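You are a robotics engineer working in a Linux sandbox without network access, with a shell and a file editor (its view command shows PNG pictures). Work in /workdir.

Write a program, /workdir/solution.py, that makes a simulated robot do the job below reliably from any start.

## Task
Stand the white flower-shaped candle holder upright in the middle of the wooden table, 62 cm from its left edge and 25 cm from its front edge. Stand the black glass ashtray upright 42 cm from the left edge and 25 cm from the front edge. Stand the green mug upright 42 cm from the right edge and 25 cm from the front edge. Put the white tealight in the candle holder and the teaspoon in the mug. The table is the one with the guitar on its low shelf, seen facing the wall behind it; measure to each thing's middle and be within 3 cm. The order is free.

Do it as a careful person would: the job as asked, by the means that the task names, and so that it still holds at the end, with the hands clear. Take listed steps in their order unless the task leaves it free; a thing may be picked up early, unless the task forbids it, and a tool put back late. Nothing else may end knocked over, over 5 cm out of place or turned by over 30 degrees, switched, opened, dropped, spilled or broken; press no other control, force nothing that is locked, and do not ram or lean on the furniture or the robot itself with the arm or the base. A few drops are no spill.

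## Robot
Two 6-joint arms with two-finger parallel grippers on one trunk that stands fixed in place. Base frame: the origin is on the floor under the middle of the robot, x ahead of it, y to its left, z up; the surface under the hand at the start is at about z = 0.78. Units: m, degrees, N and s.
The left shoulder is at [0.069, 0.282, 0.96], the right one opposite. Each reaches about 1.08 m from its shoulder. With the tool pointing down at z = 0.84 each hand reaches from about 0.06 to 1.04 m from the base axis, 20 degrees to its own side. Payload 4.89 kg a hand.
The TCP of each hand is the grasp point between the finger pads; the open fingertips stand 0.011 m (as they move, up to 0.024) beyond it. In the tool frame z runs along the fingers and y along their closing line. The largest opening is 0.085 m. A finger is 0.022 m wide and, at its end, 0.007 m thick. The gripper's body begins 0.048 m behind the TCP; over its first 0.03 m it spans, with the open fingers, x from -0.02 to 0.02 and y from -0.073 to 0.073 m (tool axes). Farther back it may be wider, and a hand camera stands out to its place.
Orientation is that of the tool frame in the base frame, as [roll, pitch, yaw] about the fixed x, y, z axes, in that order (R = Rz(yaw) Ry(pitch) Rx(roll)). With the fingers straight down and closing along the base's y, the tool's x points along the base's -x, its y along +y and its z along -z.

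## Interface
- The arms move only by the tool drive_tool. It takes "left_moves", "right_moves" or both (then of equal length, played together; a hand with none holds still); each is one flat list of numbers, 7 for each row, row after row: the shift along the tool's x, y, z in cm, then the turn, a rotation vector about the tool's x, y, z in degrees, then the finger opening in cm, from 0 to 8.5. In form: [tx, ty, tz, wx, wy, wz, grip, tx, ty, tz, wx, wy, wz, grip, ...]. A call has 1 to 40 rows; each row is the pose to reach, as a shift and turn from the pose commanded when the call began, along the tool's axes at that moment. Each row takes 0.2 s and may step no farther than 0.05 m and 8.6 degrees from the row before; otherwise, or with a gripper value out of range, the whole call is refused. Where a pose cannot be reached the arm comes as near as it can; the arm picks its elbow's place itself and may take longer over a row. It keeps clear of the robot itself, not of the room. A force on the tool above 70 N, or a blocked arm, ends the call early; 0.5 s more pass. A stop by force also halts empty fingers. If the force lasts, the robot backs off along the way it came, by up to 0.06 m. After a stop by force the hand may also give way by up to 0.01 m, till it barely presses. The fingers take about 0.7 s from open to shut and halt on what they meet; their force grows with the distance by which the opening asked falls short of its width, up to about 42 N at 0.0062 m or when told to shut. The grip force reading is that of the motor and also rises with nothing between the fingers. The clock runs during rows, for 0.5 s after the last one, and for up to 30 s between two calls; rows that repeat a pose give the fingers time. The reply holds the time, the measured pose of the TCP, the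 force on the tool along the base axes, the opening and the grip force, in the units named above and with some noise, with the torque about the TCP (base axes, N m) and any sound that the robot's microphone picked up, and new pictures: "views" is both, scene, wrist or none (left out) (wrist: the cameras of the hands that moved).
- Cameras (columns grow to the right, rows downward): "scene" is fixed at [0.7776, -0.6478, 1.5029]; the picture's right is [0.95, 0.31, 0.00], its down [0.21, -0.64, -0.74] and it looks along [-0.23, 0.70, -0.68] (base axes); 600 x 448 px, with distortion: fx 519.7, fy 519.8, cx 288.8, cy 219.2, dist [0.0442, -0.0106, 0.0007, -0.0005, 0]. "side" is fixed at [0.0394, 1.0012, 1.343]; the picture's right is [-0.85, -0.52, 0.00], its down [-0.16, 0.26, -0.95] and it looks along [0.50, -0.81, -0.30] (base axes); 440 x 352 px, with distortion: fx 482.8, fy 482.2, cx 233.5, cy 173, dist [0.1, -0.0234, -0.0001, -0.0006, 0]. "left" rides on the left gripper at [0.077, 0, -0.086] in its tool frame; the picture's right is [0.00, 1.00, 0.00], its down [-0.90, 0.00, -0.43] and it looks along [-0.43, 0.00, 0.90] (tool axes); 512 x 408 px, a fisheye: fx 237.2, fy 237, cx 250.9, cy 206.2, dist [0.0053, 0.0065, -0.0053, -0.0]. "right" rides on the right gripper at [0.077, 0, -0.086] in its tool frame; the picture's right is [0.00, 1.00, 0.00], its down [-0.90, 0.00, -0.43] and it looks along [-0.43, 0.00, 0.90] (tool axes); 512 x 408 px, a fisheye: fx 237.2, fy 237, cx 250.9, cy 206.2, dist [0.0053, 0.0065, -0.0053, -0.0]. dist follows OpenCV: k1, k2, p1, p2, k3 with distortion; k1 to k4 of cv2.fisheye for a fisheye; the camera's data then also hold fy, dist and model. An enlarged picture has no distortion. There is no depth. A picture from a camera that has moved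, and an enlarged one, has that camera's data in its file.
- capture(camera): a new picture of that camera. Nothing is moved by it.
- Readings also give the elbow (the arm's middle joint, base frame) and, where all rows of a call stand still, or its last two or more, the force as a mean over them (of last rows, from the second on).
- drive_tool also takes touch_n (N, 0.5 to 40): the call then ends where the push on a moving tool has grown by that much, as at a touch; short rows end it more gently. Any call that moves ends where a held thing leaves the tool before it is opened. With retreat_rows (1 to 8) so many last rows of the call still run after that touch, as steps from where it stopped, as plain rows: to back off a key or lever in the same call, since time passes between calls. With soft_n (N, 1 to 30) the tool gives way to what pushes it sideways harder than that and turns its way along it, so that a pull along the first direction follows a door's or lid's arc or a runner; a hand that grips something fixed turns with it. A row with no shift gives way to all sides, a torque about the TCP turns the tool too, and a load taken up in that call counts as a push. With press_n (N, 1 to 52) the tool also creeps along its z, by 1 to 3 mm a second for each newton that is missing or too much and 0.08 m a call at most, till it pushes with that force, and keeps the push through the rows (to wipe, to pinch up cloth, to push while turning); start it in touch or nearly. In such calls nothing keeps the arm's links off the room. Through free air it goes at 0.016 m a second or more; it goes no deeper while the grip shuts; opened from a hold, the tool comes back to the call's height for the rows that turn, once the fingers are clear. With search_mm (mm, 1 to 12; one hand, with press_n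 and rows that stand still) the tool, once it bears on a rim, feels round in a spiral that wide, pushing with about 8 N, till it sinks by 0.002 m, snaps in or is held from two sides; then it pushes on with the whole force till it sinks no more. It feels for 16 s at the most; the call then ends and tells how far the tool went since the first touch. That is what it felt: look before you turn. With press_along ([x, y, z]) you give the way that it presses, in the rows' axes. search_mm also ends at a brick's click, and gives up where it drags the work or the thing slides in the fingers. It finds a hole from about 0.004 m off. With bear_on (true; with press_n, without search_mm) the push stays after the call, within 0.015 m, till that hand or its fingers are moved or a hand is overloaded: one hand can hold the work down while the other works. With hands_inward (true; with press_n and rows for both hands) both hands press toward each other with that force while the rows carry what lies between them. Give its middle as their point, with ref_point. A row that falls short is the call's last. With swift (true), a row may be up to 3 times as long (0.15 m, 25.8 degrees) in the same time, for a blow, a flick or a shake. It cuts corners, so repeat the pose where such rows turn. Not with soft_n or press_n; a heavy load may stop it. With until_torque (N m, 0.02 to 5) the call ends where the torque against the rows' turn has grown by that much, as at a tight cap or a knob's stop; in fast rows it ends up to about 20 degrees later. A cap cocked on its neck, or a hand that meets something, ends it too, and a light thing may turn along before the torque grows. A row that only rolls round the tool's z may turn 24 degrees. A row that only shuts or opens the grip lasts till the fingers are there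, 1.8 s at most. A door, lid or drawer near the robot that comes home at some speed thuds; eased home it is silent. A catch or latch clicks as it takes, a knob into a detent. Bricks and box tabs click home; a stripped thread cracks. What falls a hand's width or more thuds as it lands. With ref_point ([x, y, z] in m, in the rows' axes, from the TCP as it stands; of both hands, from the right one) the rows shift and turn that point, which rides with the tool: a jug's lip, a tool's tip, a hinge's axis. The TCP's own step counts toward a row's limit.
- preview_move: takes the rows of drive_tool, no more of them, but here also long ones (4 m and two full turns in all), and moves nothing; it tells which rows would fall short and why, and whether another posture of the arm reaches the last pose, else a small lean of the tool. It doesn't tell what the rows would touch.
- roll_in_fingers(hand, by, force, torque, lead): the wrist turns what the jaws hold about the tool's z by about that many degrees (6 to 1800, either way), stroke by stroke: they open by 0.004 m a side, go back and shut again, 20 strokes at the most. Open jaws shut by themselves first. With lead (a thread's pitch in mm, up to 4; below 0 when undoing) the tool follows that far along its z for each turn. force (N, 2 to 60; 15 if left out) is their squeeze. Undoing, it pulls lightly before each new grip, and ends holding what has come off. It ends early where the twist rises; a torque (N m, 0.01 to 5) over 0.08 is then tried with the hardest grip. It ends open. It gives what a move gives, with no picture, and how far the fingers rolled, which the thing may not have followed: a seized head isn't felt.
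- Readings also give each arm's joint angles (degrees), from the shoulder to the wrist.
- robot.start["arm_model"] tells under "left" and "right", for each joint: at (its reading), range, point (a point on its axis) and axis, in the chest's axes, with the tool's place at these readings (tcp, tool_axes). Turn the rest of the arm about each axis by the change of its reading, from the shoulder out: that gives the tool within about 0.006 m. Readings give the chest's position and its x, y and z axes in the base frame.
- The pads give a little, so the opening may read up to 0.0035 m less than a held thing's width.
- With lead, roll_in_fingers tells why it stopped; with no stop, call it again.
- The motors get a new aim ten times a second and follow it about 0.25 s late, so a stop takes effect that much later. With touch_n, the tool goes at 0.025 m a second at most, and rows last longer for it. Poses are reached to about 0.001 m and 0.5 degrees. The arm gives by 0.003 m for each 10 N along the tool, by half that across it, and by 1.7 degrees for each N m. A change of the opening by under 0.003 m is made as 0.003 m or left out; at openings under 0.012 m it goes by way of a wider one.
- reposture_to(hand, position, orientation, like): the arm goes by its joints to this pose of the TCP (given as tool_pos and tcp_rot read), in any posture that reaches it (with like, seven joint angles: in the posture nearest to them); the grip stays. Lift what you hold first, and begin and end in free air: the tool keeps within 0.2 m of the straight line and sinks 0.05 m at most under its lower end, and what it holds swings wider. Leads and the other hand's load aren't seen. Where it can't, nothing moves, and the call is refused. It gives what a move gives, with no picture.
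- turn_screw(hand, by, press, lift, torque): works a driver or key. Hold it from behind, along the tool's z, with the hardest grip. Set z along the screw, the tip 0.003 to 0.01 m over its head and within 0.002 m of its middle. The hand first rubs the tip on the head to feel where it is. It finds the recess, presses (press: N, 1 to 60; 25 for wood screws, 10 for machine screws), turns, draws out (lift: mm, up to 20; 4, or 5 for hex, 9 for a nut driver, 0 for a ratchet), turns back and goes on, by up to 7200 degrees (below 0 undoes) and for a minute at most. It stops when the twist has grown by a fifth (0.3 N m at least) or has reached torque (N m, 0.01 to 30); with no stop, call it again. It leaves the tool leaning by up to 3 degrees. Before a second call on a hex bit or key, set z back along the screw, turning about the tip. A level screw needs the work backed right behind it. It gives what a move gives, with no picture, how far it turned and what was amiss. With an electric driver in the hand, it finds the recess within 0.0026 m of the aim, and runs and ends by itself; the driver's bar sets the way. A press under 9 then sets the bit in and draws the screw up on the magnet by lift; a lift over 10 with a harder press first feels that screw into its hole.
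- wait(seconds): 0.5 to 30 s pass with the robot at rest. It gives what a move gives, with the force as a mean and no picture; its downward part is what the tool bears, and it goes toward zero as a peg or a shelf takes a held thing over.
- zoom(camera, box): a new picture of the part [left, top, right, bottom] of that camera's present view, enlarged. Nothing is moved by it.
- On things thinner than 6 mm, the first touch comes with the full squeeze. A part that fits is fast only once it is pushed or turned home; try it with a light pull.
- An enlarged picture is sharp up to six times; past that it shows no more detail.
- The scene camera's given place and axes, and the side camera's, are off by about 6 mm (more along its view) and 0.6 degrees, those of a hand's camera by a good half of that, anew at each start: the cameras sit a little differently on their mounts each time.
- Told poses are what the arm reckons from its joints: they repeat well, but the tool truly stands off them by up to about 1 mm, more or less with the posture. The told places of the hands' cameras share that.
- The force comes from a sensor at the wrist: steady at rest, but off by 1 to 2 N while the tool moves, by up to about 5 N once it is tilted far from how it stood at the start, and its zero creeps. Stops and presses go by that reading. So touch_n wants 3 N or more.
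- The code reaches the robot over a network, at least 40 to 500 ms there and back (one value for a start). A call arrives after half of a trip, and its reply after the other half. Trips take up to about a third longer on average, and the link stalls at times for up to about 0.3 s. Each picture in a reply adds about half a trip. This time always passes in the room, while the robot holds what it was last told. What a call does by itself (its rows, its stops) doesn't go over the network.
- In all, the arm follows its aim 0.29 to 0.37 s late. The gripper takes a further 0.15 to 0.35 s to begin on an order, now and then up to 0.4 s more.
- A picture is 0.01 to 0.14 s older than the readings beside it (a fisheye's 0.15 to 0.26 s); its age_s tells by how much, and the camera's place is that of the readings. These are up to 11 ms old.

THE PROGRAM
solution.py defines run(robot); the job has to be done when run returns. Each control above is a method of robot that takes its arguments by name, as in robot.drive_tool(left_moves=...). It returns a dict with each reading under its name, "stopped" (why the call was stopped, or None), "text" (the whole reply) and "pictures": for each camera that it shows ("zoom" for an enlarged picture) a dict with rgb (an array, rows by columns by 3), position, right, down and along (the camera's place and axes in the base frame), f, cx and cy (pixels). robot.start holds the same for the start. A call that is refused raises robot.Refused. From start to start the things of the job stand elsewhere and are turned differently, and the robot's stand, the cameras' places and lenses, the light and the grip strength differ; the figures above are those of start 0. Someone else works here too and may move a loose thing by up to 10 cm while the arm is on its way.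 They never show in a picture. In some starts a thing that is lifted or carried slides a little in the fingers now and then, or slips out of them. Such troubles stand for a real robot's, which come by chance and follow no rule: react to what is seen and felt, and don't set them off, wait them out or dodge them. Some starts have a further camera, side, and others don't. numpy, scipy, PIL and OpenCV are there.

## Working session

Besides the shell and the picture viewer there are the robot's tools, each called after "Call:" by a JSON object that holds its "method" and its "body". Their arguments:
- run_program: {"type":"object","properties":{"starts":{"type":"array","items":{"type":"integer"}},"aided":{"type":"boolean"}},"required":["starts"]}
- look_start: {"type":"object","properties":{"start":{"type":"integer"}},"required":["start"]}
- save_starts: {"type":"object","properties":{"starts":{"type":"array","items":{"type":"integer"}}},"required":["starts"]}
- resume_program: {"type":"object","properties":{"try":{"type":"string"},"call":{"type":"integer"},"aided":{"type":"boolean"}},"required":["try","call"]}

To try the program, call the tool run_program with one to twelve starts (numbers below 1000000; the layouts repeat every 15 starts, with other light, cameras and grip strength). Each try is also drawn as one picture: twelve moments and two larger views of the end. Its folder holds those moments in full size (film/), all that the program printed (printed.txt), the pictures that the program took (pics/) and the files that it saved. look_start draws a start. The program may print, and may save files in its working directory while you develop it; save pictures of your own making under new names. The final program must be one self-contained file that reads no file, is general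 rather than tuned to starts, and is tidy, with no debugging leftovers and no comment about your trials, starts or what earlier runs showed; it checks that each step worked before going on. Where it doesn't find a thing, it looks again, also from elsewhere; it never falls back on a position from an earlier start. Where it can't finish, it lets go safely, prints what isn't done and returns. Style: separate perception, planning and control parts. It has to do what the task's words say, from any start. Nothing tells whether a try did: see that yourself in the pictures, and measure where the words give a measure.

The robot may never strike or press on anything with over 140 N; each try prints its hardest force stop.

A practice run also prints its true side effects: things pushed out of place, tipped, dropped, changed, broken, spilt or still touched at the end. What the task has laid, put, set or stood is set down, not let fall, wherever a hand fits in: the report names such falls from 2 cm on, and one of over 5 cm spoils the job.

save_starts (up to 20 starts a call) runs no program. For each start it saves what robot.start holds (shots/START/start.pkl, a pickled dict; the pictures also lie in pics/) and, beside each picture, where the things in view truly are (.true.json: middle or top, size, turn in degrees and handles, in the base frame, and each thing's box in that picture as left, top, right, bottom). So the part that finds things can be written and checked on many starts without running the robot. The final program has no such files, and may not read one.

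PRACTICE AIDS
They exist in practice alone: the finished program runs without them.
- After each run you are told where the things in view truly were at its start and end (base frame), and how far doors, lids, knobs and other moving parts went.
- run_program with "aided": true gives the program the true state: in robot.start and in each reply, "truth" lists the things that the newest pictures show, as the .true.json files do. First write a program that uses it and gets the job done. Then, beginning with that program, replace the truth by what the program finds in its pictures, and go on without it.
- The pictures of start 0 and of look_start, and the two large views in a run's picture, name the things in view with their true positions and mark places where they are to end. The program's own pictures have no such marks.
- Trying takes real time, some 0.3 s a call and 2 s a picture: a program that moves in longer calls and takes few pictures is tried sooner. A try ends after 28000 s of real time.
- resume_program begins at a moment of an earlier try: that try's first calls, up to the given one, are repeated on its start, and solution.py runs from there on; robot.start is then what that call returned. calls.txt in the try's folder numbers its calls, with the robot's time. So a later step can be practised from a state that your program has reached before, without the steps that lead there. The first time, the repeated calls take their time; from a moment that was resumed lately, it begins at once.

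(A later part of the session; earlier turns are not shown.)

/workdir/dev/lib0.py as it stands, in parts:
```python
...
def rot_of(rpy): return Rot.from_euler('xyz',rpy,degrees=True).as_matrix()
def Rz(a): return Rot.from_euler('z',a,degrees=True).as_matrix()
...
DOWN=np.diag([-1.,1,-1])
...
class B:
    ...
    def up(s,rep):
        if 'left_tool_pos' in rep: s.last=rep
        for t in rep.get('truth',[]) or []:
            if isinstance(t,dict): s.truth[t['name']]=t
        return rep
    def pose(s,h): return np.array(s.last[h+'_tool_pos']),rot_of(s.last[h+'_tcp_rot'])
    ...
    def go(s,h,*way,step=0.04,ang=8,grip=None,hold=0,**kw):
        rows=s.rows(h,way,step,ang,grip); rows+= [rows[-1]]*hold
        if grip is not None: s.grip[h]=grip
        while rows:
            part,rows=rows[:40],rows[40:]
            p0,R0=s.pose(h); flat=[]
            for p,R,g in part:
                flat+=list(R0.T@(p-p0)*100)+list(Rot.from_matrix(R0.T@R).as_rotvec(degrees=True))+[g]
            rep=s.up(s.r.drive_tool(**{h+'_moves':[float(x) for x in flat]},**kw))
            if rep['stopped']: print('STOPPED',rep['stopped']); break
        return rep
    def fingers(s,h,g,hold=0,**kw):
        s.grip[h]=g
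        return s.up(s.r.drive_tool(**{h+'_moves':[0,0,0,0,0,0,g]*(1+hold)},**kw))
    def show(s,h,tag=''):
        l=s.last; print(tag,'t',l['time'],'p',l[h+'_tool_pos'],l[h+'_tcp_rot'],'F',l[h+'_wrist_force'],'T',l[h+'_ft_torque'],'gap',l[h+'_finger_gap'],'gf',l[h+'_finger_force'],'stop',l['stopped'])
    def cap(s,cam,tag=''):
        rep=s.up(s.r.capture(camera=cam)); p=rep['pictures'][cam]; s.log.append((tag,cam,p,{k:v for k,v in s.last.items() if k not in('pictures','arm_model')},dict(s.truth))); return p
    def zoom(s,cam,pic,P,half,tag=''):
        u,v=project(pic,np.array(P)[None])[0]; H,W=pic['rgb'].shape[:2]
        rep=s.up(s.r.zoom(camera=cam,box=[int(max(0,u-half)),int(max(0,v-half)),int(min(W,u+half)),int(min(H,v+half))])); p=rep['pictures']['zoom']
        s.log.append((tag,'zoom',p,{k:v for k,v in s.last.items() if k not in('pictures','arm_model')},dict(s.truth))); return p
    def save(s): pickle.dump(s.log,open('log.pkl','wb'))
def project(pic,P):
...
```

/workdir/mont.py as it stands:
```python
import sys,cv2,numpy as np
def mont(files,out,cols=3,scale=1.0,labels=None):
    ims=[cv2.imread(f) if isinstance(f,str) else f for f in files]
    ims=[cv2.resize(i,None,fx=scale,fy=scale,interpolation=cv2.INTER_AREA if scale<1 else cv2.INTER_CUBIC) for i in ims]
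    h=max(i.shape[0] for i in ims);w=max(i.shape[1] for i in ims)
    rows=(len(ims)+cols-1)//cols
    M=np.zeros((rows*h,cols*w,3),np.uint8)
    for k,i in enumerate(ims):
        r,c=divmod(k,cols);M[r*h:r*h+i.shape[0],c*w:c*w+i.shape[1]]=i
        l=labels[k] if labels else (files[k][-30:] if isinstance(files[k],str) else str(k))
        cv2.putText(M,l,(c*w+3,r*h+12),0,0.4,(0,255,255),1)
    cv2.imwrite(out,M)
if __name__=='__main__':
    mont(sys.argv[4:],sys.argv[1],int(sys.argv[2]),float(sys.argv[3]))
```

```bash
cd /workdir; ls runs/002_start0 runs/002_start0/pics | head -70; cut -c1-260 runs/002_start0/calls.txt | head -24; head -c 1500 runs/002_start0/printed.txt; cat > showlog.py <<'E'
import pickle,sys,cv2
from mont import mont
L=pickle.load(open(sys.argv[1]+'/log.pkl','rb'))
pat=sys.argv[4:] 
sel=[l for l in L if not pat or any(l[0].endswith(p) for p in pat)]
mont([l[2]['rgb'][...,::-1].copy() for l in sel],'v/a.png',int(sys.argv[2]),float(sys.argv[3]),[l[0] for l in sel])
E
python3 showlog.py runs/002_start0 3 1 topz sidez
```

```text
runs/002_start0:
calls.txt
film
film.png
log.pkl
pics
printed.txt
solution.py

runs/002_start0/pics:
000_left.json
000_left.png
000_right.json
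000_right.png
000_scene.json
000_scene.png
000_side.json
000_side.png
002_left.json
002_left.png
003_zoom.json
003_zoom.png
006_left.json
006_left.png
007_zoom.json
007_zoom.png
009_left.json
009_left.png
010_zoom.json
010_zoom.png
013_left.json
013_left.png
014_zoom.json
014_zoom.png
016_left.json
016_left.png
017_zoom.json
017_zoom.png
020_left.json
020_left.png
021_zoom.json
021_zoom.png
023_left.json
023_left.png
024_zoom.json
024_zoom.png
028_right.json
028_right.png
029_zoom.json
029_zoom.png
032_right.json
032_right.png
033_zoom.json
033_zoom.png
034_side.json
034_side.png
035_zoom.json
035_zoom.png
036_zoom.json
036_zoom.png
037_zoom.json
037_zoom.png
038_zoom.json
038_zoom.png
1 2.1 s drive_tool
2 2.5 s capture
3 3.2 s zoom
4 5.9 s drive_tool
5 6.4 s capture
6 7.0 s zoom
7 9.6 s drive_tool
8 10.0 s capture
9 10.7 s zoom
10 12.2 s drive_tool
11 12.6 s capture
12 13.3 s zoom
13 14.8 s drive_tool
14 15.3 s capture
15 15.9 s zoom
16 17.4 s drive_tool
17 17.9 s capture
18 18.6 s zoom
19 20.0 s drive_tool
20 20.5 s capture
21 21.2 s zoom
22 26.0 s drive_tool
23 28.4 s drive_tool
24 28.9 s capture
dict_keys(['stopped', 'text', 'time', 'left_tool_pos', 'left_tcp_rot', 'left_wrist_force', 'left_ft_torque', 'left_finger_gap', 'left_finger_force', 'left_joint angles', 'left_elbow', 'right_tool_pos', 'right_tcp_rot', 'right_wrist_force', 'right_ft_torque', 'right_finger_gap', 'right_finger_force', 'right_joint angles', 'right_elbow', 'chest position', 'chest axes', 'truth', 'pictures', 'arm_model'])
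[{'name': 'tealight holder', 'centre': [0.551, 0.185, 0.805], 'size': [0.086, 0.082, 0.05], 'yaw': -86.0, 'tilt': 0, 'foot_top_z': [0.78, 0.83]}, {'name': 'guitar table', 'top': [0.74, -0.05, 0.78], 'size': [1.21, 0.46], 'yaw': -90.0}, {'name': 'glass ashtray', 'centre': [0.831, 0.261, 0.802], 'size': [0.101, 0.096, 0.045], 'yaw': -152.0, 'tilt': 0, 'foot_top_z': [0.78, 0.825]}, {'name': 'mug', 'centre': [0.653, -0.26, 0.827], 'size': [0.116, 0.078, 0.095], 'yaw': -90.0, 'tilt': 0, 'foot_top_z': [0.78, 0.875], 'handles': [[0.653, -0.314, 0.835]]}, {'name': 'unlit tealight', 'centre': [0.735, 0.044, 0.787], 'size': [0.038, 0.037, 0.015], 'yaw': -110.0, 'tilt': 0, 'foot_top_z': [0.78, 0.795]}, {'name': 'teaspoon', 'centre': [0.613, -0.125, 0.787], 'size': [0.14, 0.029, 0.014], 'yaw': -7.0, 'tilt': 0, 'foot_top_z': [0.78, 0.794], 'handles': [[0.594, -0.123, 0.787]]}]
along [-6.39848147e-04  0.00000000e+00 -1.00015428e+00]
holder t 2.1 p [0.5834, 0.1845, 0.9443] [179.8, -25.3, -180.0] F [0.1, 0.0, -0.6] T [-0.01, -0.03, -0.07] gap 0.0853 gf 0.0 stop None
ash t 5.9 p [0.8207, 0.2499,
```

View /workdir/v/a.png

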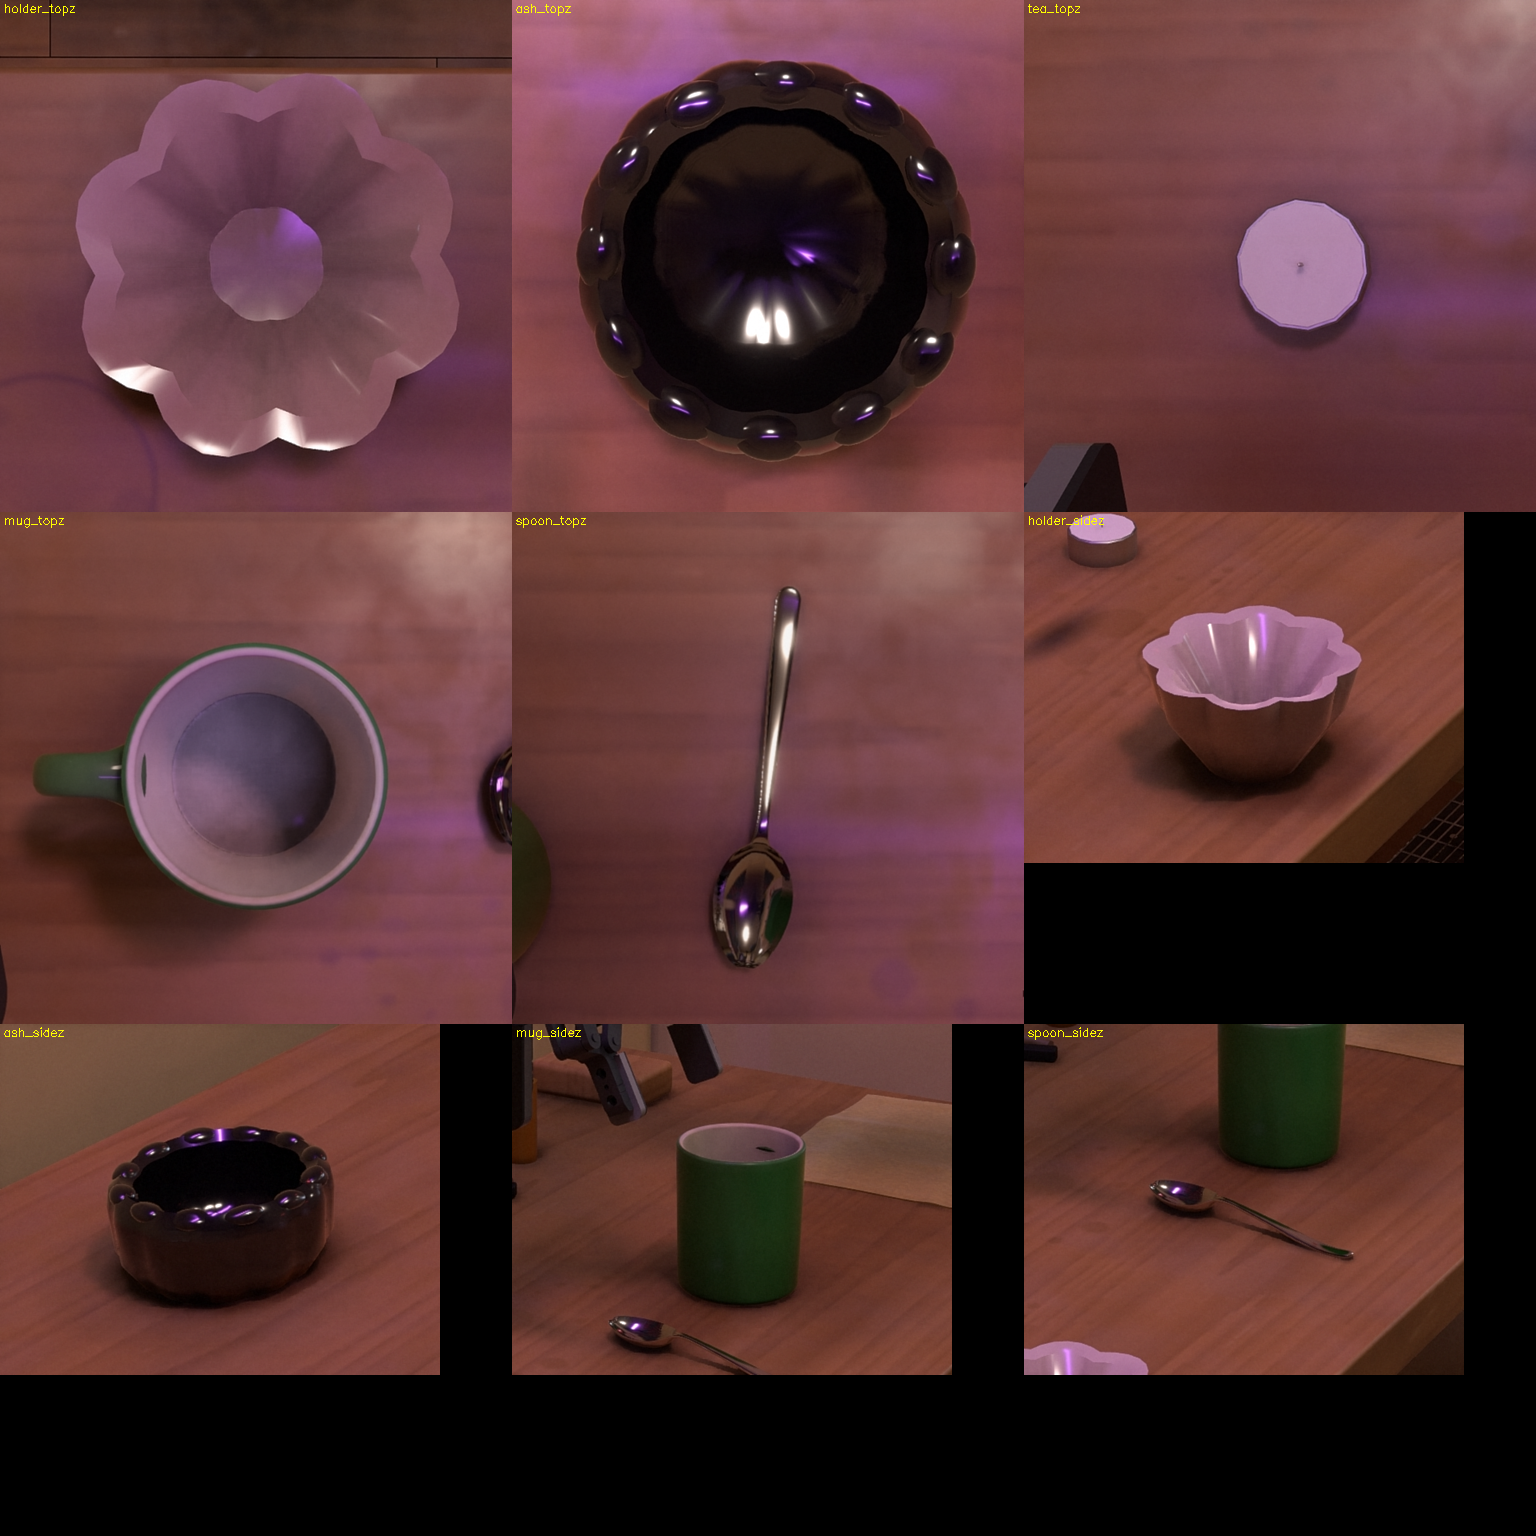

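```bash
cd /workdir; cat > dev/t1.py <<'E'
import sys; sys.path[:0]=['/workdir/dev','/workdir']
from lib0 import *
from mont import mont
import json
def ortho(pic,z,x0=0.4,x1=1.16,y0=-0.8,y1=0.7,res=0.0025):
    xs=np.arange(x1,x0,-res); ys=np.arange(y1,y0,-res)
    X,Y=np.meshgrid(xs,ys,indexing='ij'); P=np.stack([X,Y,np.full_like(X,z)],-1)
    uv=project(pic,P).astype(np.float32)
    return cv2.remap(pic['rgb'],uv[...,0],uv[...,1],cv2.INTER_LINEAR)
ims=[];lab=[]
for i in (0,4,7,12):
    s=pickle.load(open(f'shots/{i}/start.pkl','rb'))
    t=[t for t in json.load(open(f'shots/{i}/pics/000_scene.true.json'))['things'] if 'top' in t][0]['top']
    for c in ('left','right','scene'):
        o=ortho(s['pictures'][c],0.78)[...,::-1].copy()
        for sx in(-1,1):
            for sy in (-1,1):
                cv2.circle(o,(int((0.7-t[1]-sy*0.622)/0.0025),int((1.16-t[0]-sx*0.25)/0.0025)),2,(0,255,0),-1)
        ims.append(o);lab.append(f'{i} {c}')
mont(ims,'v/a.png',3,1,lab)
E
python3 dev/t1.py
```

```text
(no output)
```

View /workdir/v/a.png

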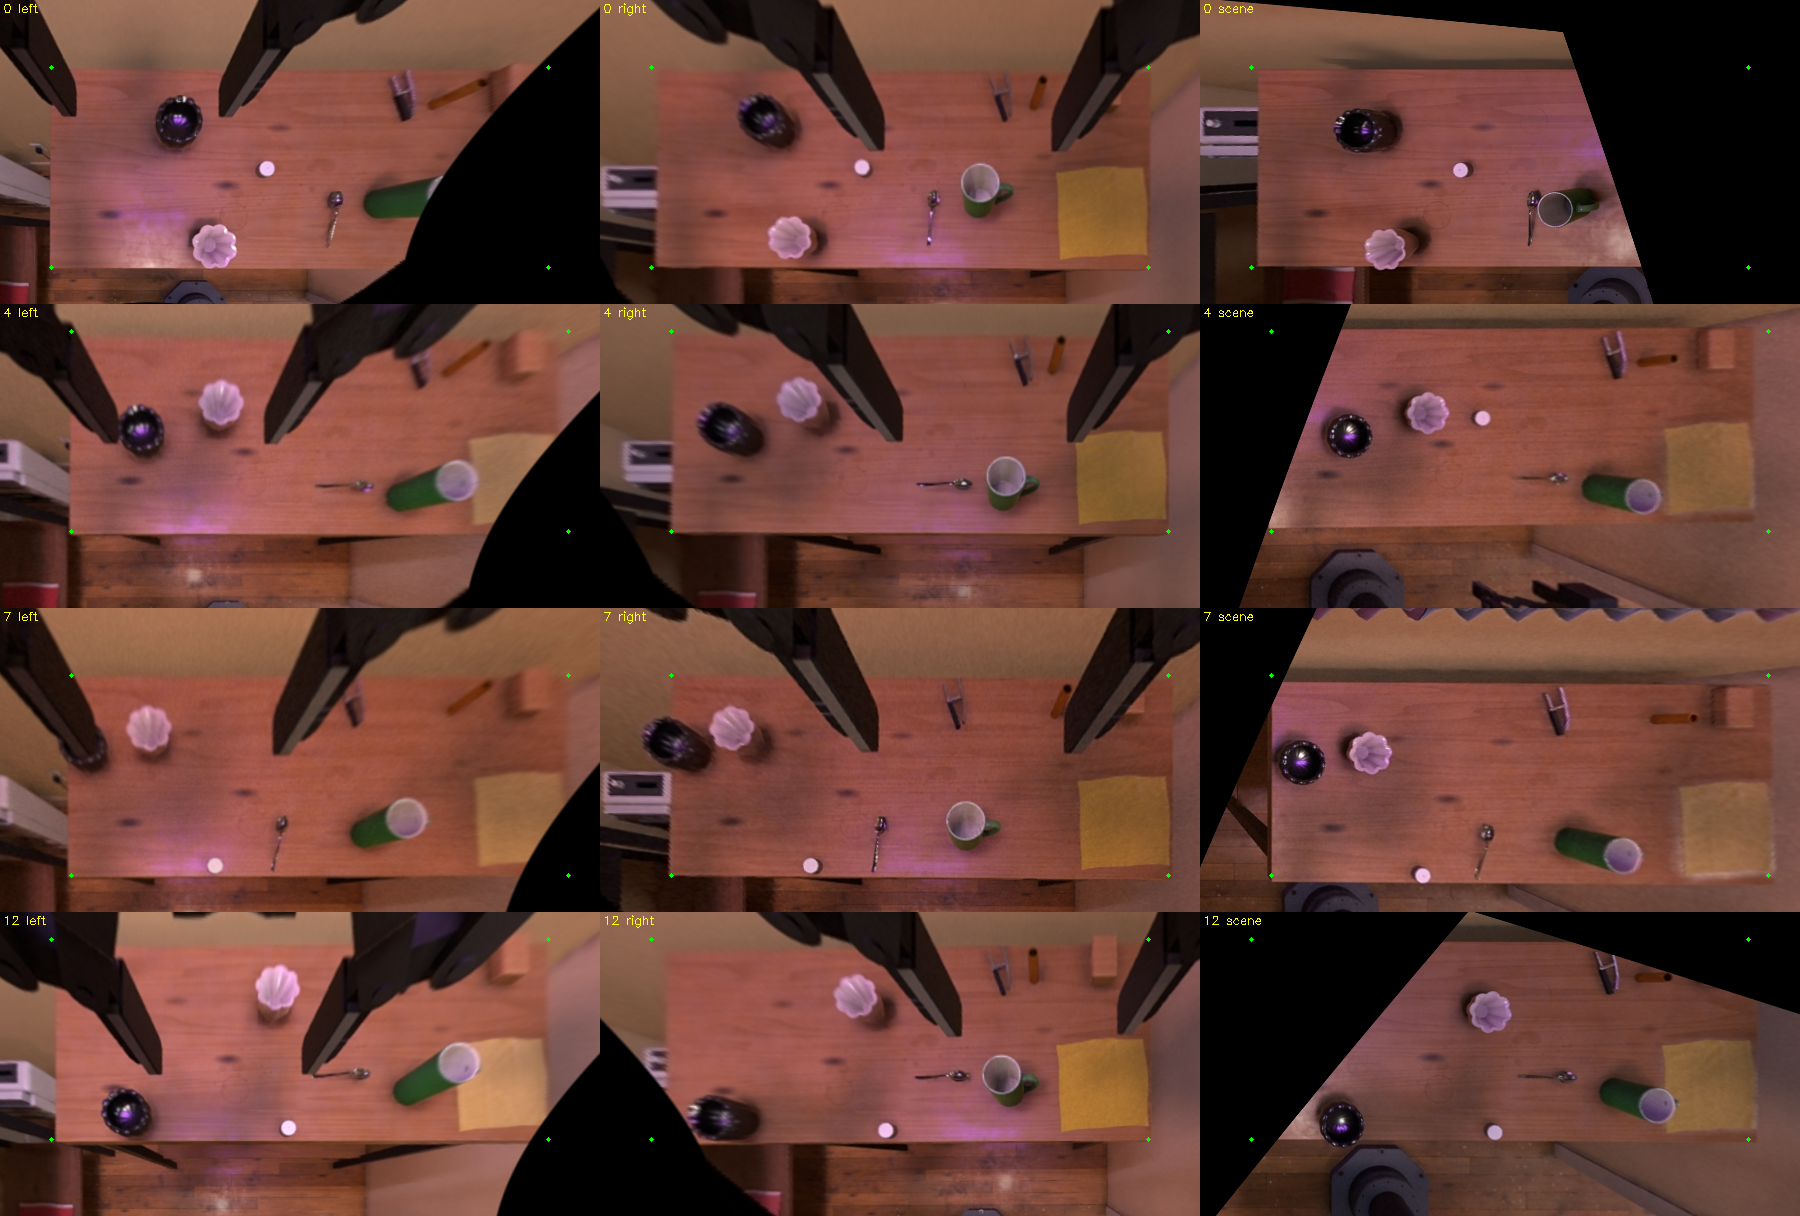

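```bash
cd /workdir; cat > dev/t2.py <<'E'
import sys; sys.path[:0]=['/workdir/dev','/workdir']
from lib0 import *
from mont import mont
def plane(pic,p,R,ax):
    a=np.arange(-0.15,0.15,0.0007); z=np.arange(-0.30,0.05,0.0007)
    Z,A=np.meshgrid(z,a,indexing='ij'); P=p+A[...,None]*R[:,ax]+Z[...,None]*R[:,2]
    uv=project(pic,P).astype(np.float32)
    o=cv2.remap(pic['rgb'],uv[...,0],uv[...,1],cv2.INTER_CUBIC)[...,::-1].copy()
    o=(255*(o/255.)**0.6).astype(np.uint8)
    for aa in np.arange(-0.14,0.15,0.02):
        for zz in np.arange(-0.28,0.05,0.02):
            cv2.circle(o,(int((aa+0.15)/0.0007),int((zz+0.3)/0.0007)),3 if abs(aa)+abs(zz)<1e-6 else 1,(0,255,0),-1)
    return o
ims=[];lab=[]
for i,c,h,ax in ((16,'scene','left',0),(8,'scene','left',0),(5,'side','right',0),(0,'side','left',1)):
    s=pickle.load(open(f'shots/{i}/start.pkl','rb'))
    ims.append(plane(s['pictures'][c],np.array(s[h+'_tool_pos']),rot_of(s[h+'_tcp_rot']),ax)); lab.append(f'{i} {c} {h} {ax}')
mont(ims,'v/a.png',4,1,lab)
E
python3 dev/t2.py
```

```text
(no output)
```

View /workdir/v/a.png

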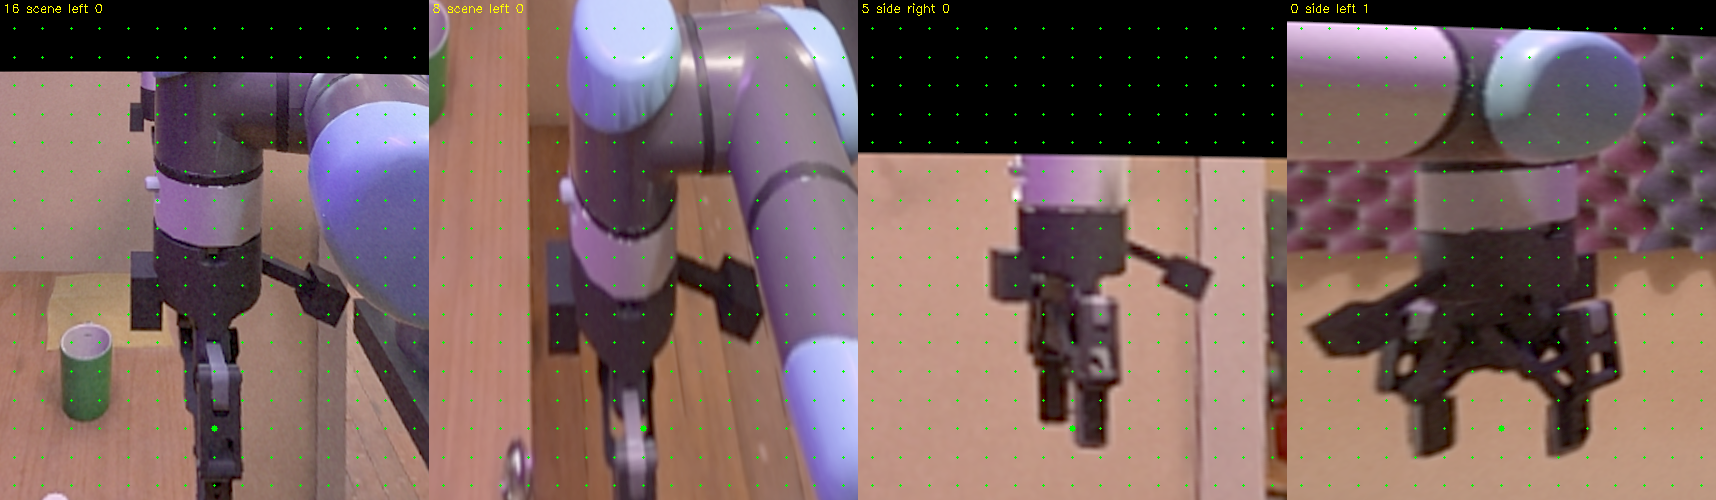

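```bash
cd /workdir; cat > dev/lib1.py <<'E'
UP=np.array([0,0,1.])
def orient(yaw,lean=(0,0)):
    "lean: horizontal vector (deg) toward which the fingers point"
    return Rot.from_rotvec([lean[1],-lean[0],0],degrees=True).as_matrix()@Rz(yaw)@DOWN
def unit(a): return np.array([np.cos(np.radians(a)),np.sin(np.radians(a))])
def tr(b,*names):
    b.cap('scene'); 
    for n in names: t=b.truth[n]; print('    truth',n,t['centre'],t['yaw'],t['tilt'],t['foot_top_z'],t.get('handles',''))
def snap(b,P,tag,half=45,cam='side'):
    pic=b.cap(cam,tag+'_full'); b.zoom(cam,pic,P,half,tag+'_z')
def weigh(b,h,tag):
    b.up(b.r.wait(seconds=0.5)); b.show(h,tag)
E
cat > dev/e2.py <<'E'
def vessel(b,h,name,c,goal,az,r,top,depth,lean,flip,opening=3.2):
    e=unit(az); R=orient(az+90*flip,-e*lean)
    g=np.array([*(c+e*r),top-depth])
    b.go(h,([*b.pose(h)[0][:2],1.02],None),([*g[:2]-R[:2,2]*0.07,1.02],R),(g-R[:,2]*0.07,R),grip=opening); b.show(h,name+' hover')
    b.cap(h,name+'_hover')
    b.go(h,(g,R),touch_n=6,step=0.005); b.show(h,'down')
    b.cap(h,name+'_down')
    b.fingers(h,0); b.show(h,'closed'); tr(b,name)
    b.go(h,(g+UP*0.03,R),step=0.008); weigh(b,h,'lifted'); tr(b,name); snap(b,g,name+'_lift'); b.cap(h,name+'_held')
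    q=np.array([*(goal+e*r),top-depth])
    b.go(h,(q+UP*0.03,R),step=0.02); weigh(b,h,'carried'); tr(b,name)
    b.go(h,(q-UP*0.01,R),touch_n=4,step=0.002); b.show(h,'set'); weigh(b,h,'rest'); tr(b,name)
    b.fingers(h,opening); b.show(h,'open'); 
    p=b.pose(h)[0]; b.go(h,(p-R[:,2]*0.06,R),([*(p-R[:,2]*0.06)[:2],1.02],R),step=0.015); tr(b,name)
def run(robot):
    b=B(robot); T=b.truth
    xy=lambda n:np.array(T[n]['centre'][:2])
    vessel(b,'left','tealight holder',xy('tealight holder'),np.array([0.6,0.0]),180,0.034,0.83,-0.006,17,1)
    vessel(b,'left','glass ashtray',xy('glass ashtray'),np.array([0.74,0.152]),180,0.043,0.825,0.002,0,1)
    b.go('left',([0.45,0.42,1.1],DOWN))
    vessel(b,'right','mug',xy('mug')+[0,0.019],np.array([0.74,-0.24]),180,0.037,0.875,0.008,0,1)
    b.save()
E
cat dev/lib0.py dev/lib1.py dev/e2.py > solution.py; python3 -c "
exec(open('solution.py').read()); print(orient(30,(20,0))[:,2], orient(30,(0,20))[:,2], orient(30)[:,1])"
```

```text
[ 0.34202014  0.         -0.93969262] [ 0.          0.34202014 -0.93969262] [-0.5        0.8660254  0.       ]
```

Call:
{"method": "run_program", "body": {"starts": [0], "aided": true}}

```text
start 0: the program ran to its end; ended at 106 s after 64 calls; force stops 0; side effects: flower light tipped; picture: runs/003_start0/film.png
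truly, at the start (base frame, m): tealight holder middle [0.551, 0.185, 0.805], turned -86.0 degrees; guitar table top [0.74, -0.05, 0.78], turned -90.0 degrees; glass ashtray middle [0.831, 0.261, 0.802], turned -152.0 degrees; mug middle [0.653, -0.26, 0.827], turned -90.0 degrees; unlit tealight middle [0.735, 0.044, 0.787], turned -110.0 degrees; teaspoon middle [0.613, -0.125, 0.787], turned -7.0 degrees
truly, at the end (base frame, m): tealight holder middle [0.587, 0.092, 0.809], turned -89.0 degrees; guitar table top [0.74, -0.05, 0.78], turned -90.0 degrees; glass ashtray middle [0.74, 0.151, 0.802], turned -154.0 degrees; mug middle [0.739, -0.257, 0.827], turned -89.0 degrees; unlit tealight middle [0.735, 0.044, 0.787], turned -110.0 degrees; teaspoon middle [0.613, -0.125, 0.787], turned -7.0 degrees; capo middle [0.916, -0.3, 0.785], turned -70.0 degrees; guitar slide middle [0.9, -0.38, 0.81], turned -90.0 degrees; capo jaw middle [0.925, -0.318, 0.785], turned to -0.0 degrees (shut 0.0, open 28.0); polishing cloth middle [0.632, -0.552, 0.781], its own corners [[0.512, -0.448, 0.781], [0.525, -0.665, 0.781], [0.745, -0.652, 0.781], [0.732, -0.435, 0.782]], 100% lying open; neck rest middle [0.93, -0.55, 0.794], turned -90.0 degrees
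truly, parts that move: capo jaw turns from 0 (shut) to 28 (open) degrees: -0 at the start, -0 to -0 on the way, -0 at the end
r along as the tool got
set t 59.0 p [0.6967, 0.1519, 0.8232] [179.9, 0.1, 89.8] F [0.5, -0.1, -1.8] T [-0.02, 0.16, 0.02] gap 0.0135 gf 42.2 stop stopped in row 18 (left hand): the force on the tool changed by as much as was asked; the commanded pose now lies on the row's line, as far along as the tool got
rest t 60.4 p [0.6968, 0.1519, 0.8232] [179.9, 0.1, 89.8] F [0.6, -0.1, -2.4] T [0.0, 0.18, 0.02] gap 0.0135 gf 42.0 stop None
    truth glass ashtray [0.74, 0.151, 0.803] -154.0 0 [0.78, 0.826] 
open t 62.8 p [0.6968, 0.1519, 0.8233] [179.9, 0.1, 89.8] F [0.4, -0.3, 0.3] T [0.05, 0.04, 0.01] gap 0.0321 gf 0.1 stop None
    truth glass ashtray [0.74, 0.151, 0.802] -154.0 0 [0.78, 0.825] 
mug hover t 75.6 p [0.6168, -0.2412, 0.9367] [-179.8, 0.0, 90.1] F [-0.1, -1.0, 0.4] T [0.14, -0.01, 0.01] gap 0.0321 gf 0.0 stop None
down t 80.1 p [0.616, -0.2411, 0.8675] [179.8, -0.1, 90.1] F [-0.4, 0.4, -0.1] T [-0.05, -0.07, 0.01] gap 0.0321 gf 0.0 stop None
closed t 82.7 p [0.616, -0.2412, 0.8678] [179.5, -0.1, 90.1] F [0.0, -1.0, 0.5] T [0.05, -0.12, -0.04] gap 0.0057 gf 40.1 stop None
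    truth mug [0.652, -0.259, 0.828] -89.0 0 [0.78, 0.875] [[0.654, -0.313, 0.836]]
lifted t 86.6 p [0.6159, -0.241, 0.8965] [-179.7, 0.2, 89.7] F [0.4, -0.9, -3.4] T [0.13, 0.15, -0.01] gap 0.0057 gf 40.8 stop None
    truth mug [0.652, -0.259, 0.856] -89.0 2 [0.807, 0.905] [[0.653, -0.313, 0.864]]
carried t 92.8 p [0.7025, -0.2393, 0.8965] [-179.9, -0.1, 90.2] F [0.0, -0.2, -2.6] T [0.04, 0.11, 0.0] gap 0.0057 gf 40.8 stop None
    truth mug [0.739, -0.257, 0.856] -88.0 2 [0.807, 0.904] [[0.74, -0.311, 0.864]]
STOPPED stopped in row 17 (right hand): the force on the tool changed by as much as was asked; the commanded pose now lies on the row's line, as far along as the tool got
set t 97.9 p [0.7028, -0.2398, 0.869] [-179.9, -0.1, 90.2] F [-0.3, 0.0, -1.7] T [0.03, 0.07, 0.01] gap 0.0057 gf 40.4 stop stopped in row 17 (right hand): the force on the tool changed by as much as was asked; the commanded pose now lies on the row's line, as far along as the tool got
rest t 99.3 p [0.7029, -0.2398, 0.869] [-179.9, -0.1, 90.2] F [-0.1, -0.3, -2.4] T [0.07, 0.11, 0.0] gap 0.0057 gf 40.1 stop None
    truth mug [0.739, -0.258, 0.828] -88.0 1 [0.78, 0.877] [[0.741, -0.311, 0.836]]
open t 101.8 p [0.7039, -0.2394, 0.869] [-179.9, -0.1, 90.2] F [-0.5, 0.1, 0.6] T [-0.03, -0.07, 0.0] gap 0.0321 gf 0.1 stop None
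    truth mug [0.739, -0.257, 0.827] -89.0 0 [0.78, 0.875] [[0.74, -0.311, 0.835]]
```

```bash
cd /workdir; cut -c1-200 runs/003_start0/printed.txt | head -24; python3 showlog.py runs/003_start0 4 0.9 _hover _down _z _held
```

```text
tealight holder hover t 4.3 p [0.4965, 0.1847, 0.9023] [162.9, 0.0, 90.0] F [0.3, 0.7, -0.6] T [-0.08, 0.05, 0.03] gap 0.0316 gf 0.0 stop None
STOPPED stopped in row 14 (left hand): the force on the tool changed by as much as was asked; the commanded pose now lies on the row's line, as far along as the tool got
down t 8.6 p [0.5144, 0.1849, 0.8473] [162.9, 0.0, 90.0] F [0.9, 0.2, 0.2] T [-0.03, 0.18, 0.02] gap 0.0316 gf 0.2 stop stopped in row 14 (left hand): the force on the tool changed by as much as was a
closed t 11.4 p [0.5143, 0.1854, 0.8519] [161.6, 0.0, 90.2] F [0.4, 1.3, 10.2] T [0.02, -0.44, 0.11] gap 0.0143 gf 41.7 stop None
    truth tealight holder [0.552, 0.185, 0.806] -88.0 3 [0.778, 0.834] 
lifted t 14.9 p [0.5173, 0.185, 0.8628] [163.9, -0.1, 89.8] F [2.1, -0.4, 3.3] T [0.09, -0.14, 0.09] gap 0.01 gf 41.5 stop None
    truth tealight holder [0.55, 0.184, 0.81] -90.0 16 [0.774, 0.846] 
carried t 22.2 p [0.5655, -0.0007, 0.8644] [163.4, 0.1, 90.0] F [0.4, -0.5, 1.0] T [-0.09, 0.07, 0.01] gap 0.0 gf 32.3 stop None
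    truth tealight holder [0.587, 0.091, 0.809] -89.0 68 [0.76, 0.858] 
STOPPED stopped in row 1 (left hand): the held thing left the tool; the commanded pose is now the measured one
set t 23.8 p [0.5654, -0.0007, 0.8632] [163.4, 0.0, 90.0] F [0.6, 0.5, -0.1] T [-0.07, 0.11, 0.03] gap 0.0 gf 33.8 stop stopped in row 1 (left hand): the held thing left the tool; the commanded pose i
rest t 25.3 p [0.5653, -0.0007, 0.8635] [163.4, 0.0, 90.0] F [1.0, -0.2, -0.4] T [0.03, 0.16, 0.05] gap 0.0 gf 33.9 stop None
    truth tealight holder [0.587, 0.092, 0.809] -89.0 68 [0.761, 0.856] 
open t 27.8 p [0.5653, -0.0007, 0.8635] [163.4, 0.0, 90.0] F [1.0, -0.1, -0.4] T [0.03, 0.16, 0.05] gap 0.0321 gf 0.1 stop None
    truth tealight holder [0.587, 0.092, 0.809] -89.0 68 [0.761, 0.856] 
glass ashtray hover t 35.6 p [0.7877, 0.2607, 0.8925] [-179.8, -0.1, 90.2] F [1.2, -0.5, 0.3] T [0.07, 0.16, 0.0] gap 0.0321 gf 0.1 stop None
down t 40.1 p [0.7878, 0.2606, 0.8229] [-179.7, -0.1, 89.8] F [0.2, -0.7, -0.2] T [0.09, 0.02, 0.0] gap 0.0321 gf 0.1 stop None
closed t 43.0 p [0.7878, 0.2608, 0.8231] [-179.9, 0.4, 89.8] F [0.4, -0.3, 0.3] T [0.01, 0.01, 0.04] gap 0.0135 gf 42.4 stop None
    truth glass ashtray [0.831, 0.259, 0.803] -154.0 0 [0.78, 0.825] 
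lifted t 47.0 p [0.7881, 0.2608, 0.8524] [-179.9, -0.2, 89.8] F [0.4, -0.5, -4.4] T [0.08, 0.21, -0.03] gap 0.0135 gf 42.0 stop None
    truth glass ashtray [0.831, 0.26, 0.832] -154.0 1 [0.809, 0.855] 
carried t 53.8 p [0.6972, 0.1515, 0.8524] [179.7, 0.0, 90.3] F [0.1, -0.4, -3.9] T [0.07, 0.17, 0.02] gap 0.0135 gf 41.4 stop None
    truth glass ashtray [0.74, 0.151, 0.832] -153.0 1 [0.809, 0.855] 
STOPPED stopped in row 18 (left hand): the force on the tool changed by as much as was asked; the commanded pose now lies on the row's line, as far along as the tool got
```

View /workdir/v/a.png

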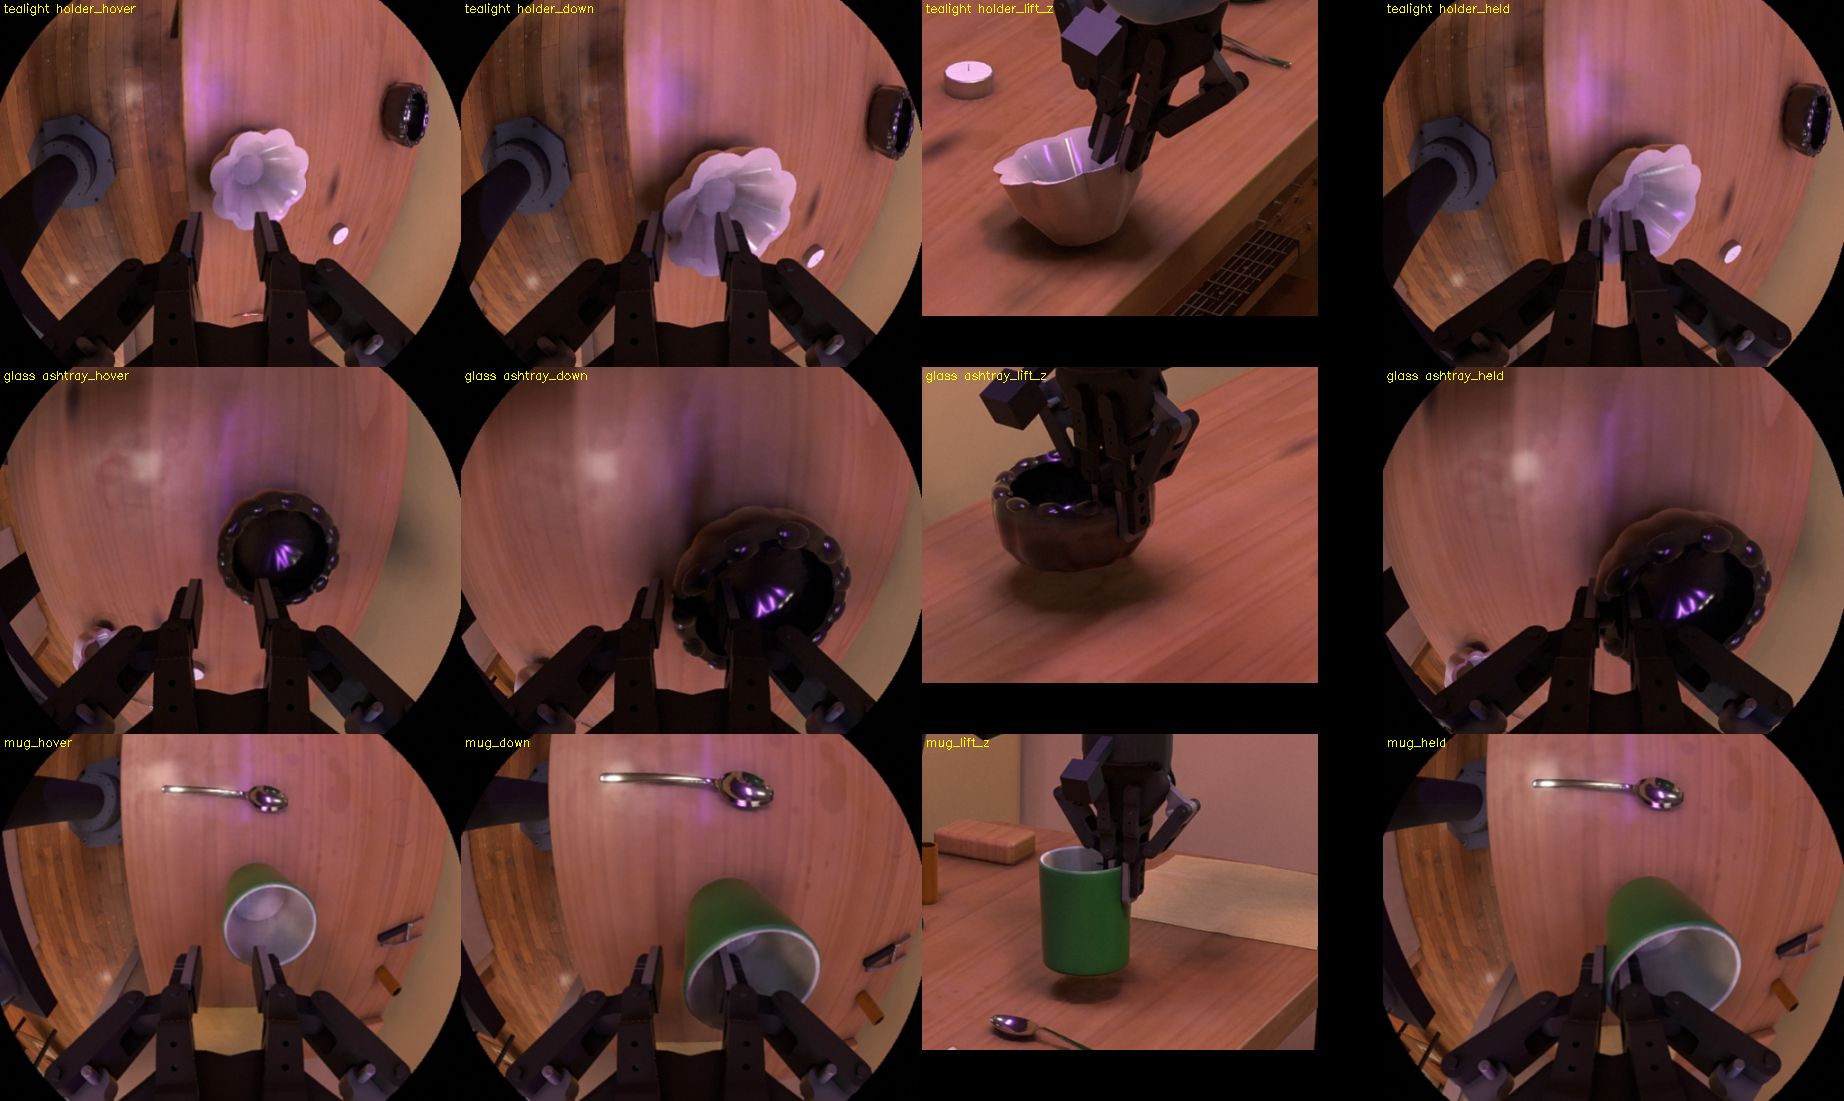

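```bash
cd /workdir; cat > dev/e3.py <<'E'
def run(robot):
    b=B(robot); T=b.truth; h='left'
    c=np.array(T['tealight holder']['centre'][:2]); R=orient(-90)
    b.go(h,([*c,1.0],R),([*c,0.87],R),grip=0)
    b.go(h,([c[0],c[1]+0.1,0.87],R),([c[0],c[1]+0.1,0.82],R)); b.go(h,([c[0],c[1]+0.1,0.79],R),touch_n=3,step=0.002); b.show(h,'table')
    b.go(h,([c[0],c[1]+0.1,0.87],R))
    for r in (0,0.008,0.014,0.02):
        b.go(h,([c[0]-r,c[1],0.865],R))
        b.go(h,([c[0]-r,c[1],0.805],R),touch_n=3,step=0.002); b.show(h,f'r={r}'); tr(b,'tealight holder'); snap(b,[*c,0.82],f'probe{r}',36)
        c=np.array(T['tealight holder']['centre'][:2])
        b.go(h,([*b.pose(h)[0][:2],0.87],R))
    b.save()
E
cat dev/lib0.py dev/lib1.py dev/e3.py > solution.py; sed -i "s/print('STOPPED',rep\['stopped'\]); break/break/; s/'stop',l\['stopped'\])/'stop',(l['stopped'] or '')[:60])/" dev/lib0.py; cat dev/lib0.py dev/lib1.py dev/e3.py > solution.py
```

```text
(no output)
```

Call:
{"method": "run_program", "body": {"starts": [0], "aided": true}}

```text
start 0: the program ran to its end; ended at 40 s after 28 calls; force stops 0; side effects: none; picture: runs/004_start0/film.png
truly, at the start (base frame, m): tealight holder middle [0.551, 0.185, 0.805], turned -86.0 degrees; guitar table top [0.74, -0.05, 0.78], turned -90.0 degrees; glass ashtray middle [0.831, 0.261, 0.802], turned -152.0 degrees; mug middle [0.653, -0.26, 0.827], turned -90.0 degrees; unlit tealight middle [0.735, 0.044, 0.787], turned -110.0 degrees; teaspoon middle [0.613, -0.125, 0.787], turned -7.0 degrees
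truly, at the end (base frame, m): tealight holder middle [0.551, 0.185, 0.805], turned -86.0 degrees; guitar table top [0.74, -0.05, 0.78], turned -90.0 degrees; glass ashtray middle [0.831, 0.261, 0.802], turned -152.0 degrees; mug middle [0.653, -0.26, 0.827], turned -90.0 degrees; unlit tealight middle [0.735, 0.044, 0.787], turned -110.0 degrees; teaspoon middle [0.613, -0.125, 0.787], turned -7.0 degrees
table t 9.2 p [0.5511, 0.2852, 0.8039] [180.0, -0.2, 90.0] F [0.5, -0.8, 0.0] T [0.09, 0.08, 0.01] gap 0.0 gf 34.0 stop stopped in row 11 (left hand): the force on the tool changed
r=0 t 14.7 p [0.5514, 0.185, 0.8541] [-179.8, -0.1, 90.0] F [0.5, -0.8, 0.7] T [0.1, 0.05, -0.01] gap 0.0 gf 34.0 stop stopped in row 8 (left hand): the force on the tool changed 
    truth tealight holder [0.551, 0.185, 0.805] -86.0 0 [0.78, 0.83] 
r=0.008 t 21.9 p [0.543, 0.1857, 0.8537] [-179.8, -0.1, 90.1] F [0.3, -0.6, 1.0] T [0.06, 0.03, 0.0] gap 0.0 gf 33.6 stop stopped in row 8 (left hand): the force on the tool changed 
    truth tealight holder [0.551, 0.185, 0.805] -86.0 0 [0.78, 0.83] 
r=0.014 t 28.9 p [0.537, 0.1856, 0.8541] [179.6, 0.1, 90.1] F [0.9, -0.6, 0.0] T [0.08, 0.15, 0.01] gap 0.0 gf 33.9 stop stopped in row 7 (left hand): the force on the tool changed 
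    truth tealight holder [0.551, 0.185, 0.805] -86.0 0 [0.78, 0.83] 
r=0.02 t 36.0 p [0.531, 0.1846, 0.8538] [-179.8, -0.1, 90.1] F [-0.1, -0.4, 0.5] T [0.04, -0.02, 0.01] gap 0.0 gf 33.9 stop stopped in row 8 (left hand): the force on the tool changed 
    truth tealight holder [0.551, 0.185, 0.805] -86.0 0 [0.78, 0.83]
```

```bash
cd /workdir; cat > dev/t3.py <<'E'
import sys; sys.path[:0]=['/workdir/dev','/workdir']
from lib0 import *
from mont import mont
L={l[0]:l for l in pickle.load(open('runs/002_start0/log.pkl','rb'))}
def ortho(pic,c,z,half=0.06,res=0.0002):
    a=np.arange(half,-half,-res)
    X,Y=np.meshgrid(c[0]+a,c[1]+a,indexing='ij'); P=np.stack([X,Y,np.full_like(X,z)],-1)
    uv=project(pic,P).astype(np.float32)
    o=cv2.remap(pic['rgb'],uv[...,0],uv[...,1],cv2.INTER_CUBIC)[...,::-1].copy()
    return o
o=ortho(L['holder_topz'][2],(0.551,0.185),0.83)
pol=cv2.warpPolar(o,(300,720),(300,300),300,cv2.INTER_LINEAR).transpose(1,0,2).copy()
for r in (30,35,40,45,50): 
    for x in range(0,720,10): pol[r*5,x]=(0,255,0)
    cv2.putText(pol,str(r),(0,r*5),0,0.4,(0,255,0))
for r in (40,45): cv2.circle(o,(300,300),r*5,(0,255,0),1)
# side profile
pic=L['holder_sidez'][2]; r=np.array(pic['right']); a=np.arange(-0.06,0.06,0.0002); z=np.arange(0.86,0.76,-0.0002)
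Z,A=np.meshgrid(z,a,indexing='ij'); P=np.array([0.551,0.185,0])+A[...,None]*r+Z[...,None]*np.array([0,0,1.])
uv=project(pic,P).astype(np.float32); s=cv2.remap(pic['rgb'],uv[...,0],uv[...,1],cv2.INTER_CUBIC)[...,::-1].copy()
s=(255*(s/255.)**0.6).astype(np.uint8)
for x in range(0,600,50):
    for y in range(0,500,50): cv2.circle(s,(x,y),1,(0,255,0),-1)
mont([o,pol,s],'v/a.png',3,1)
E
python3 dev/t3.py
```

```text
(no output)
```

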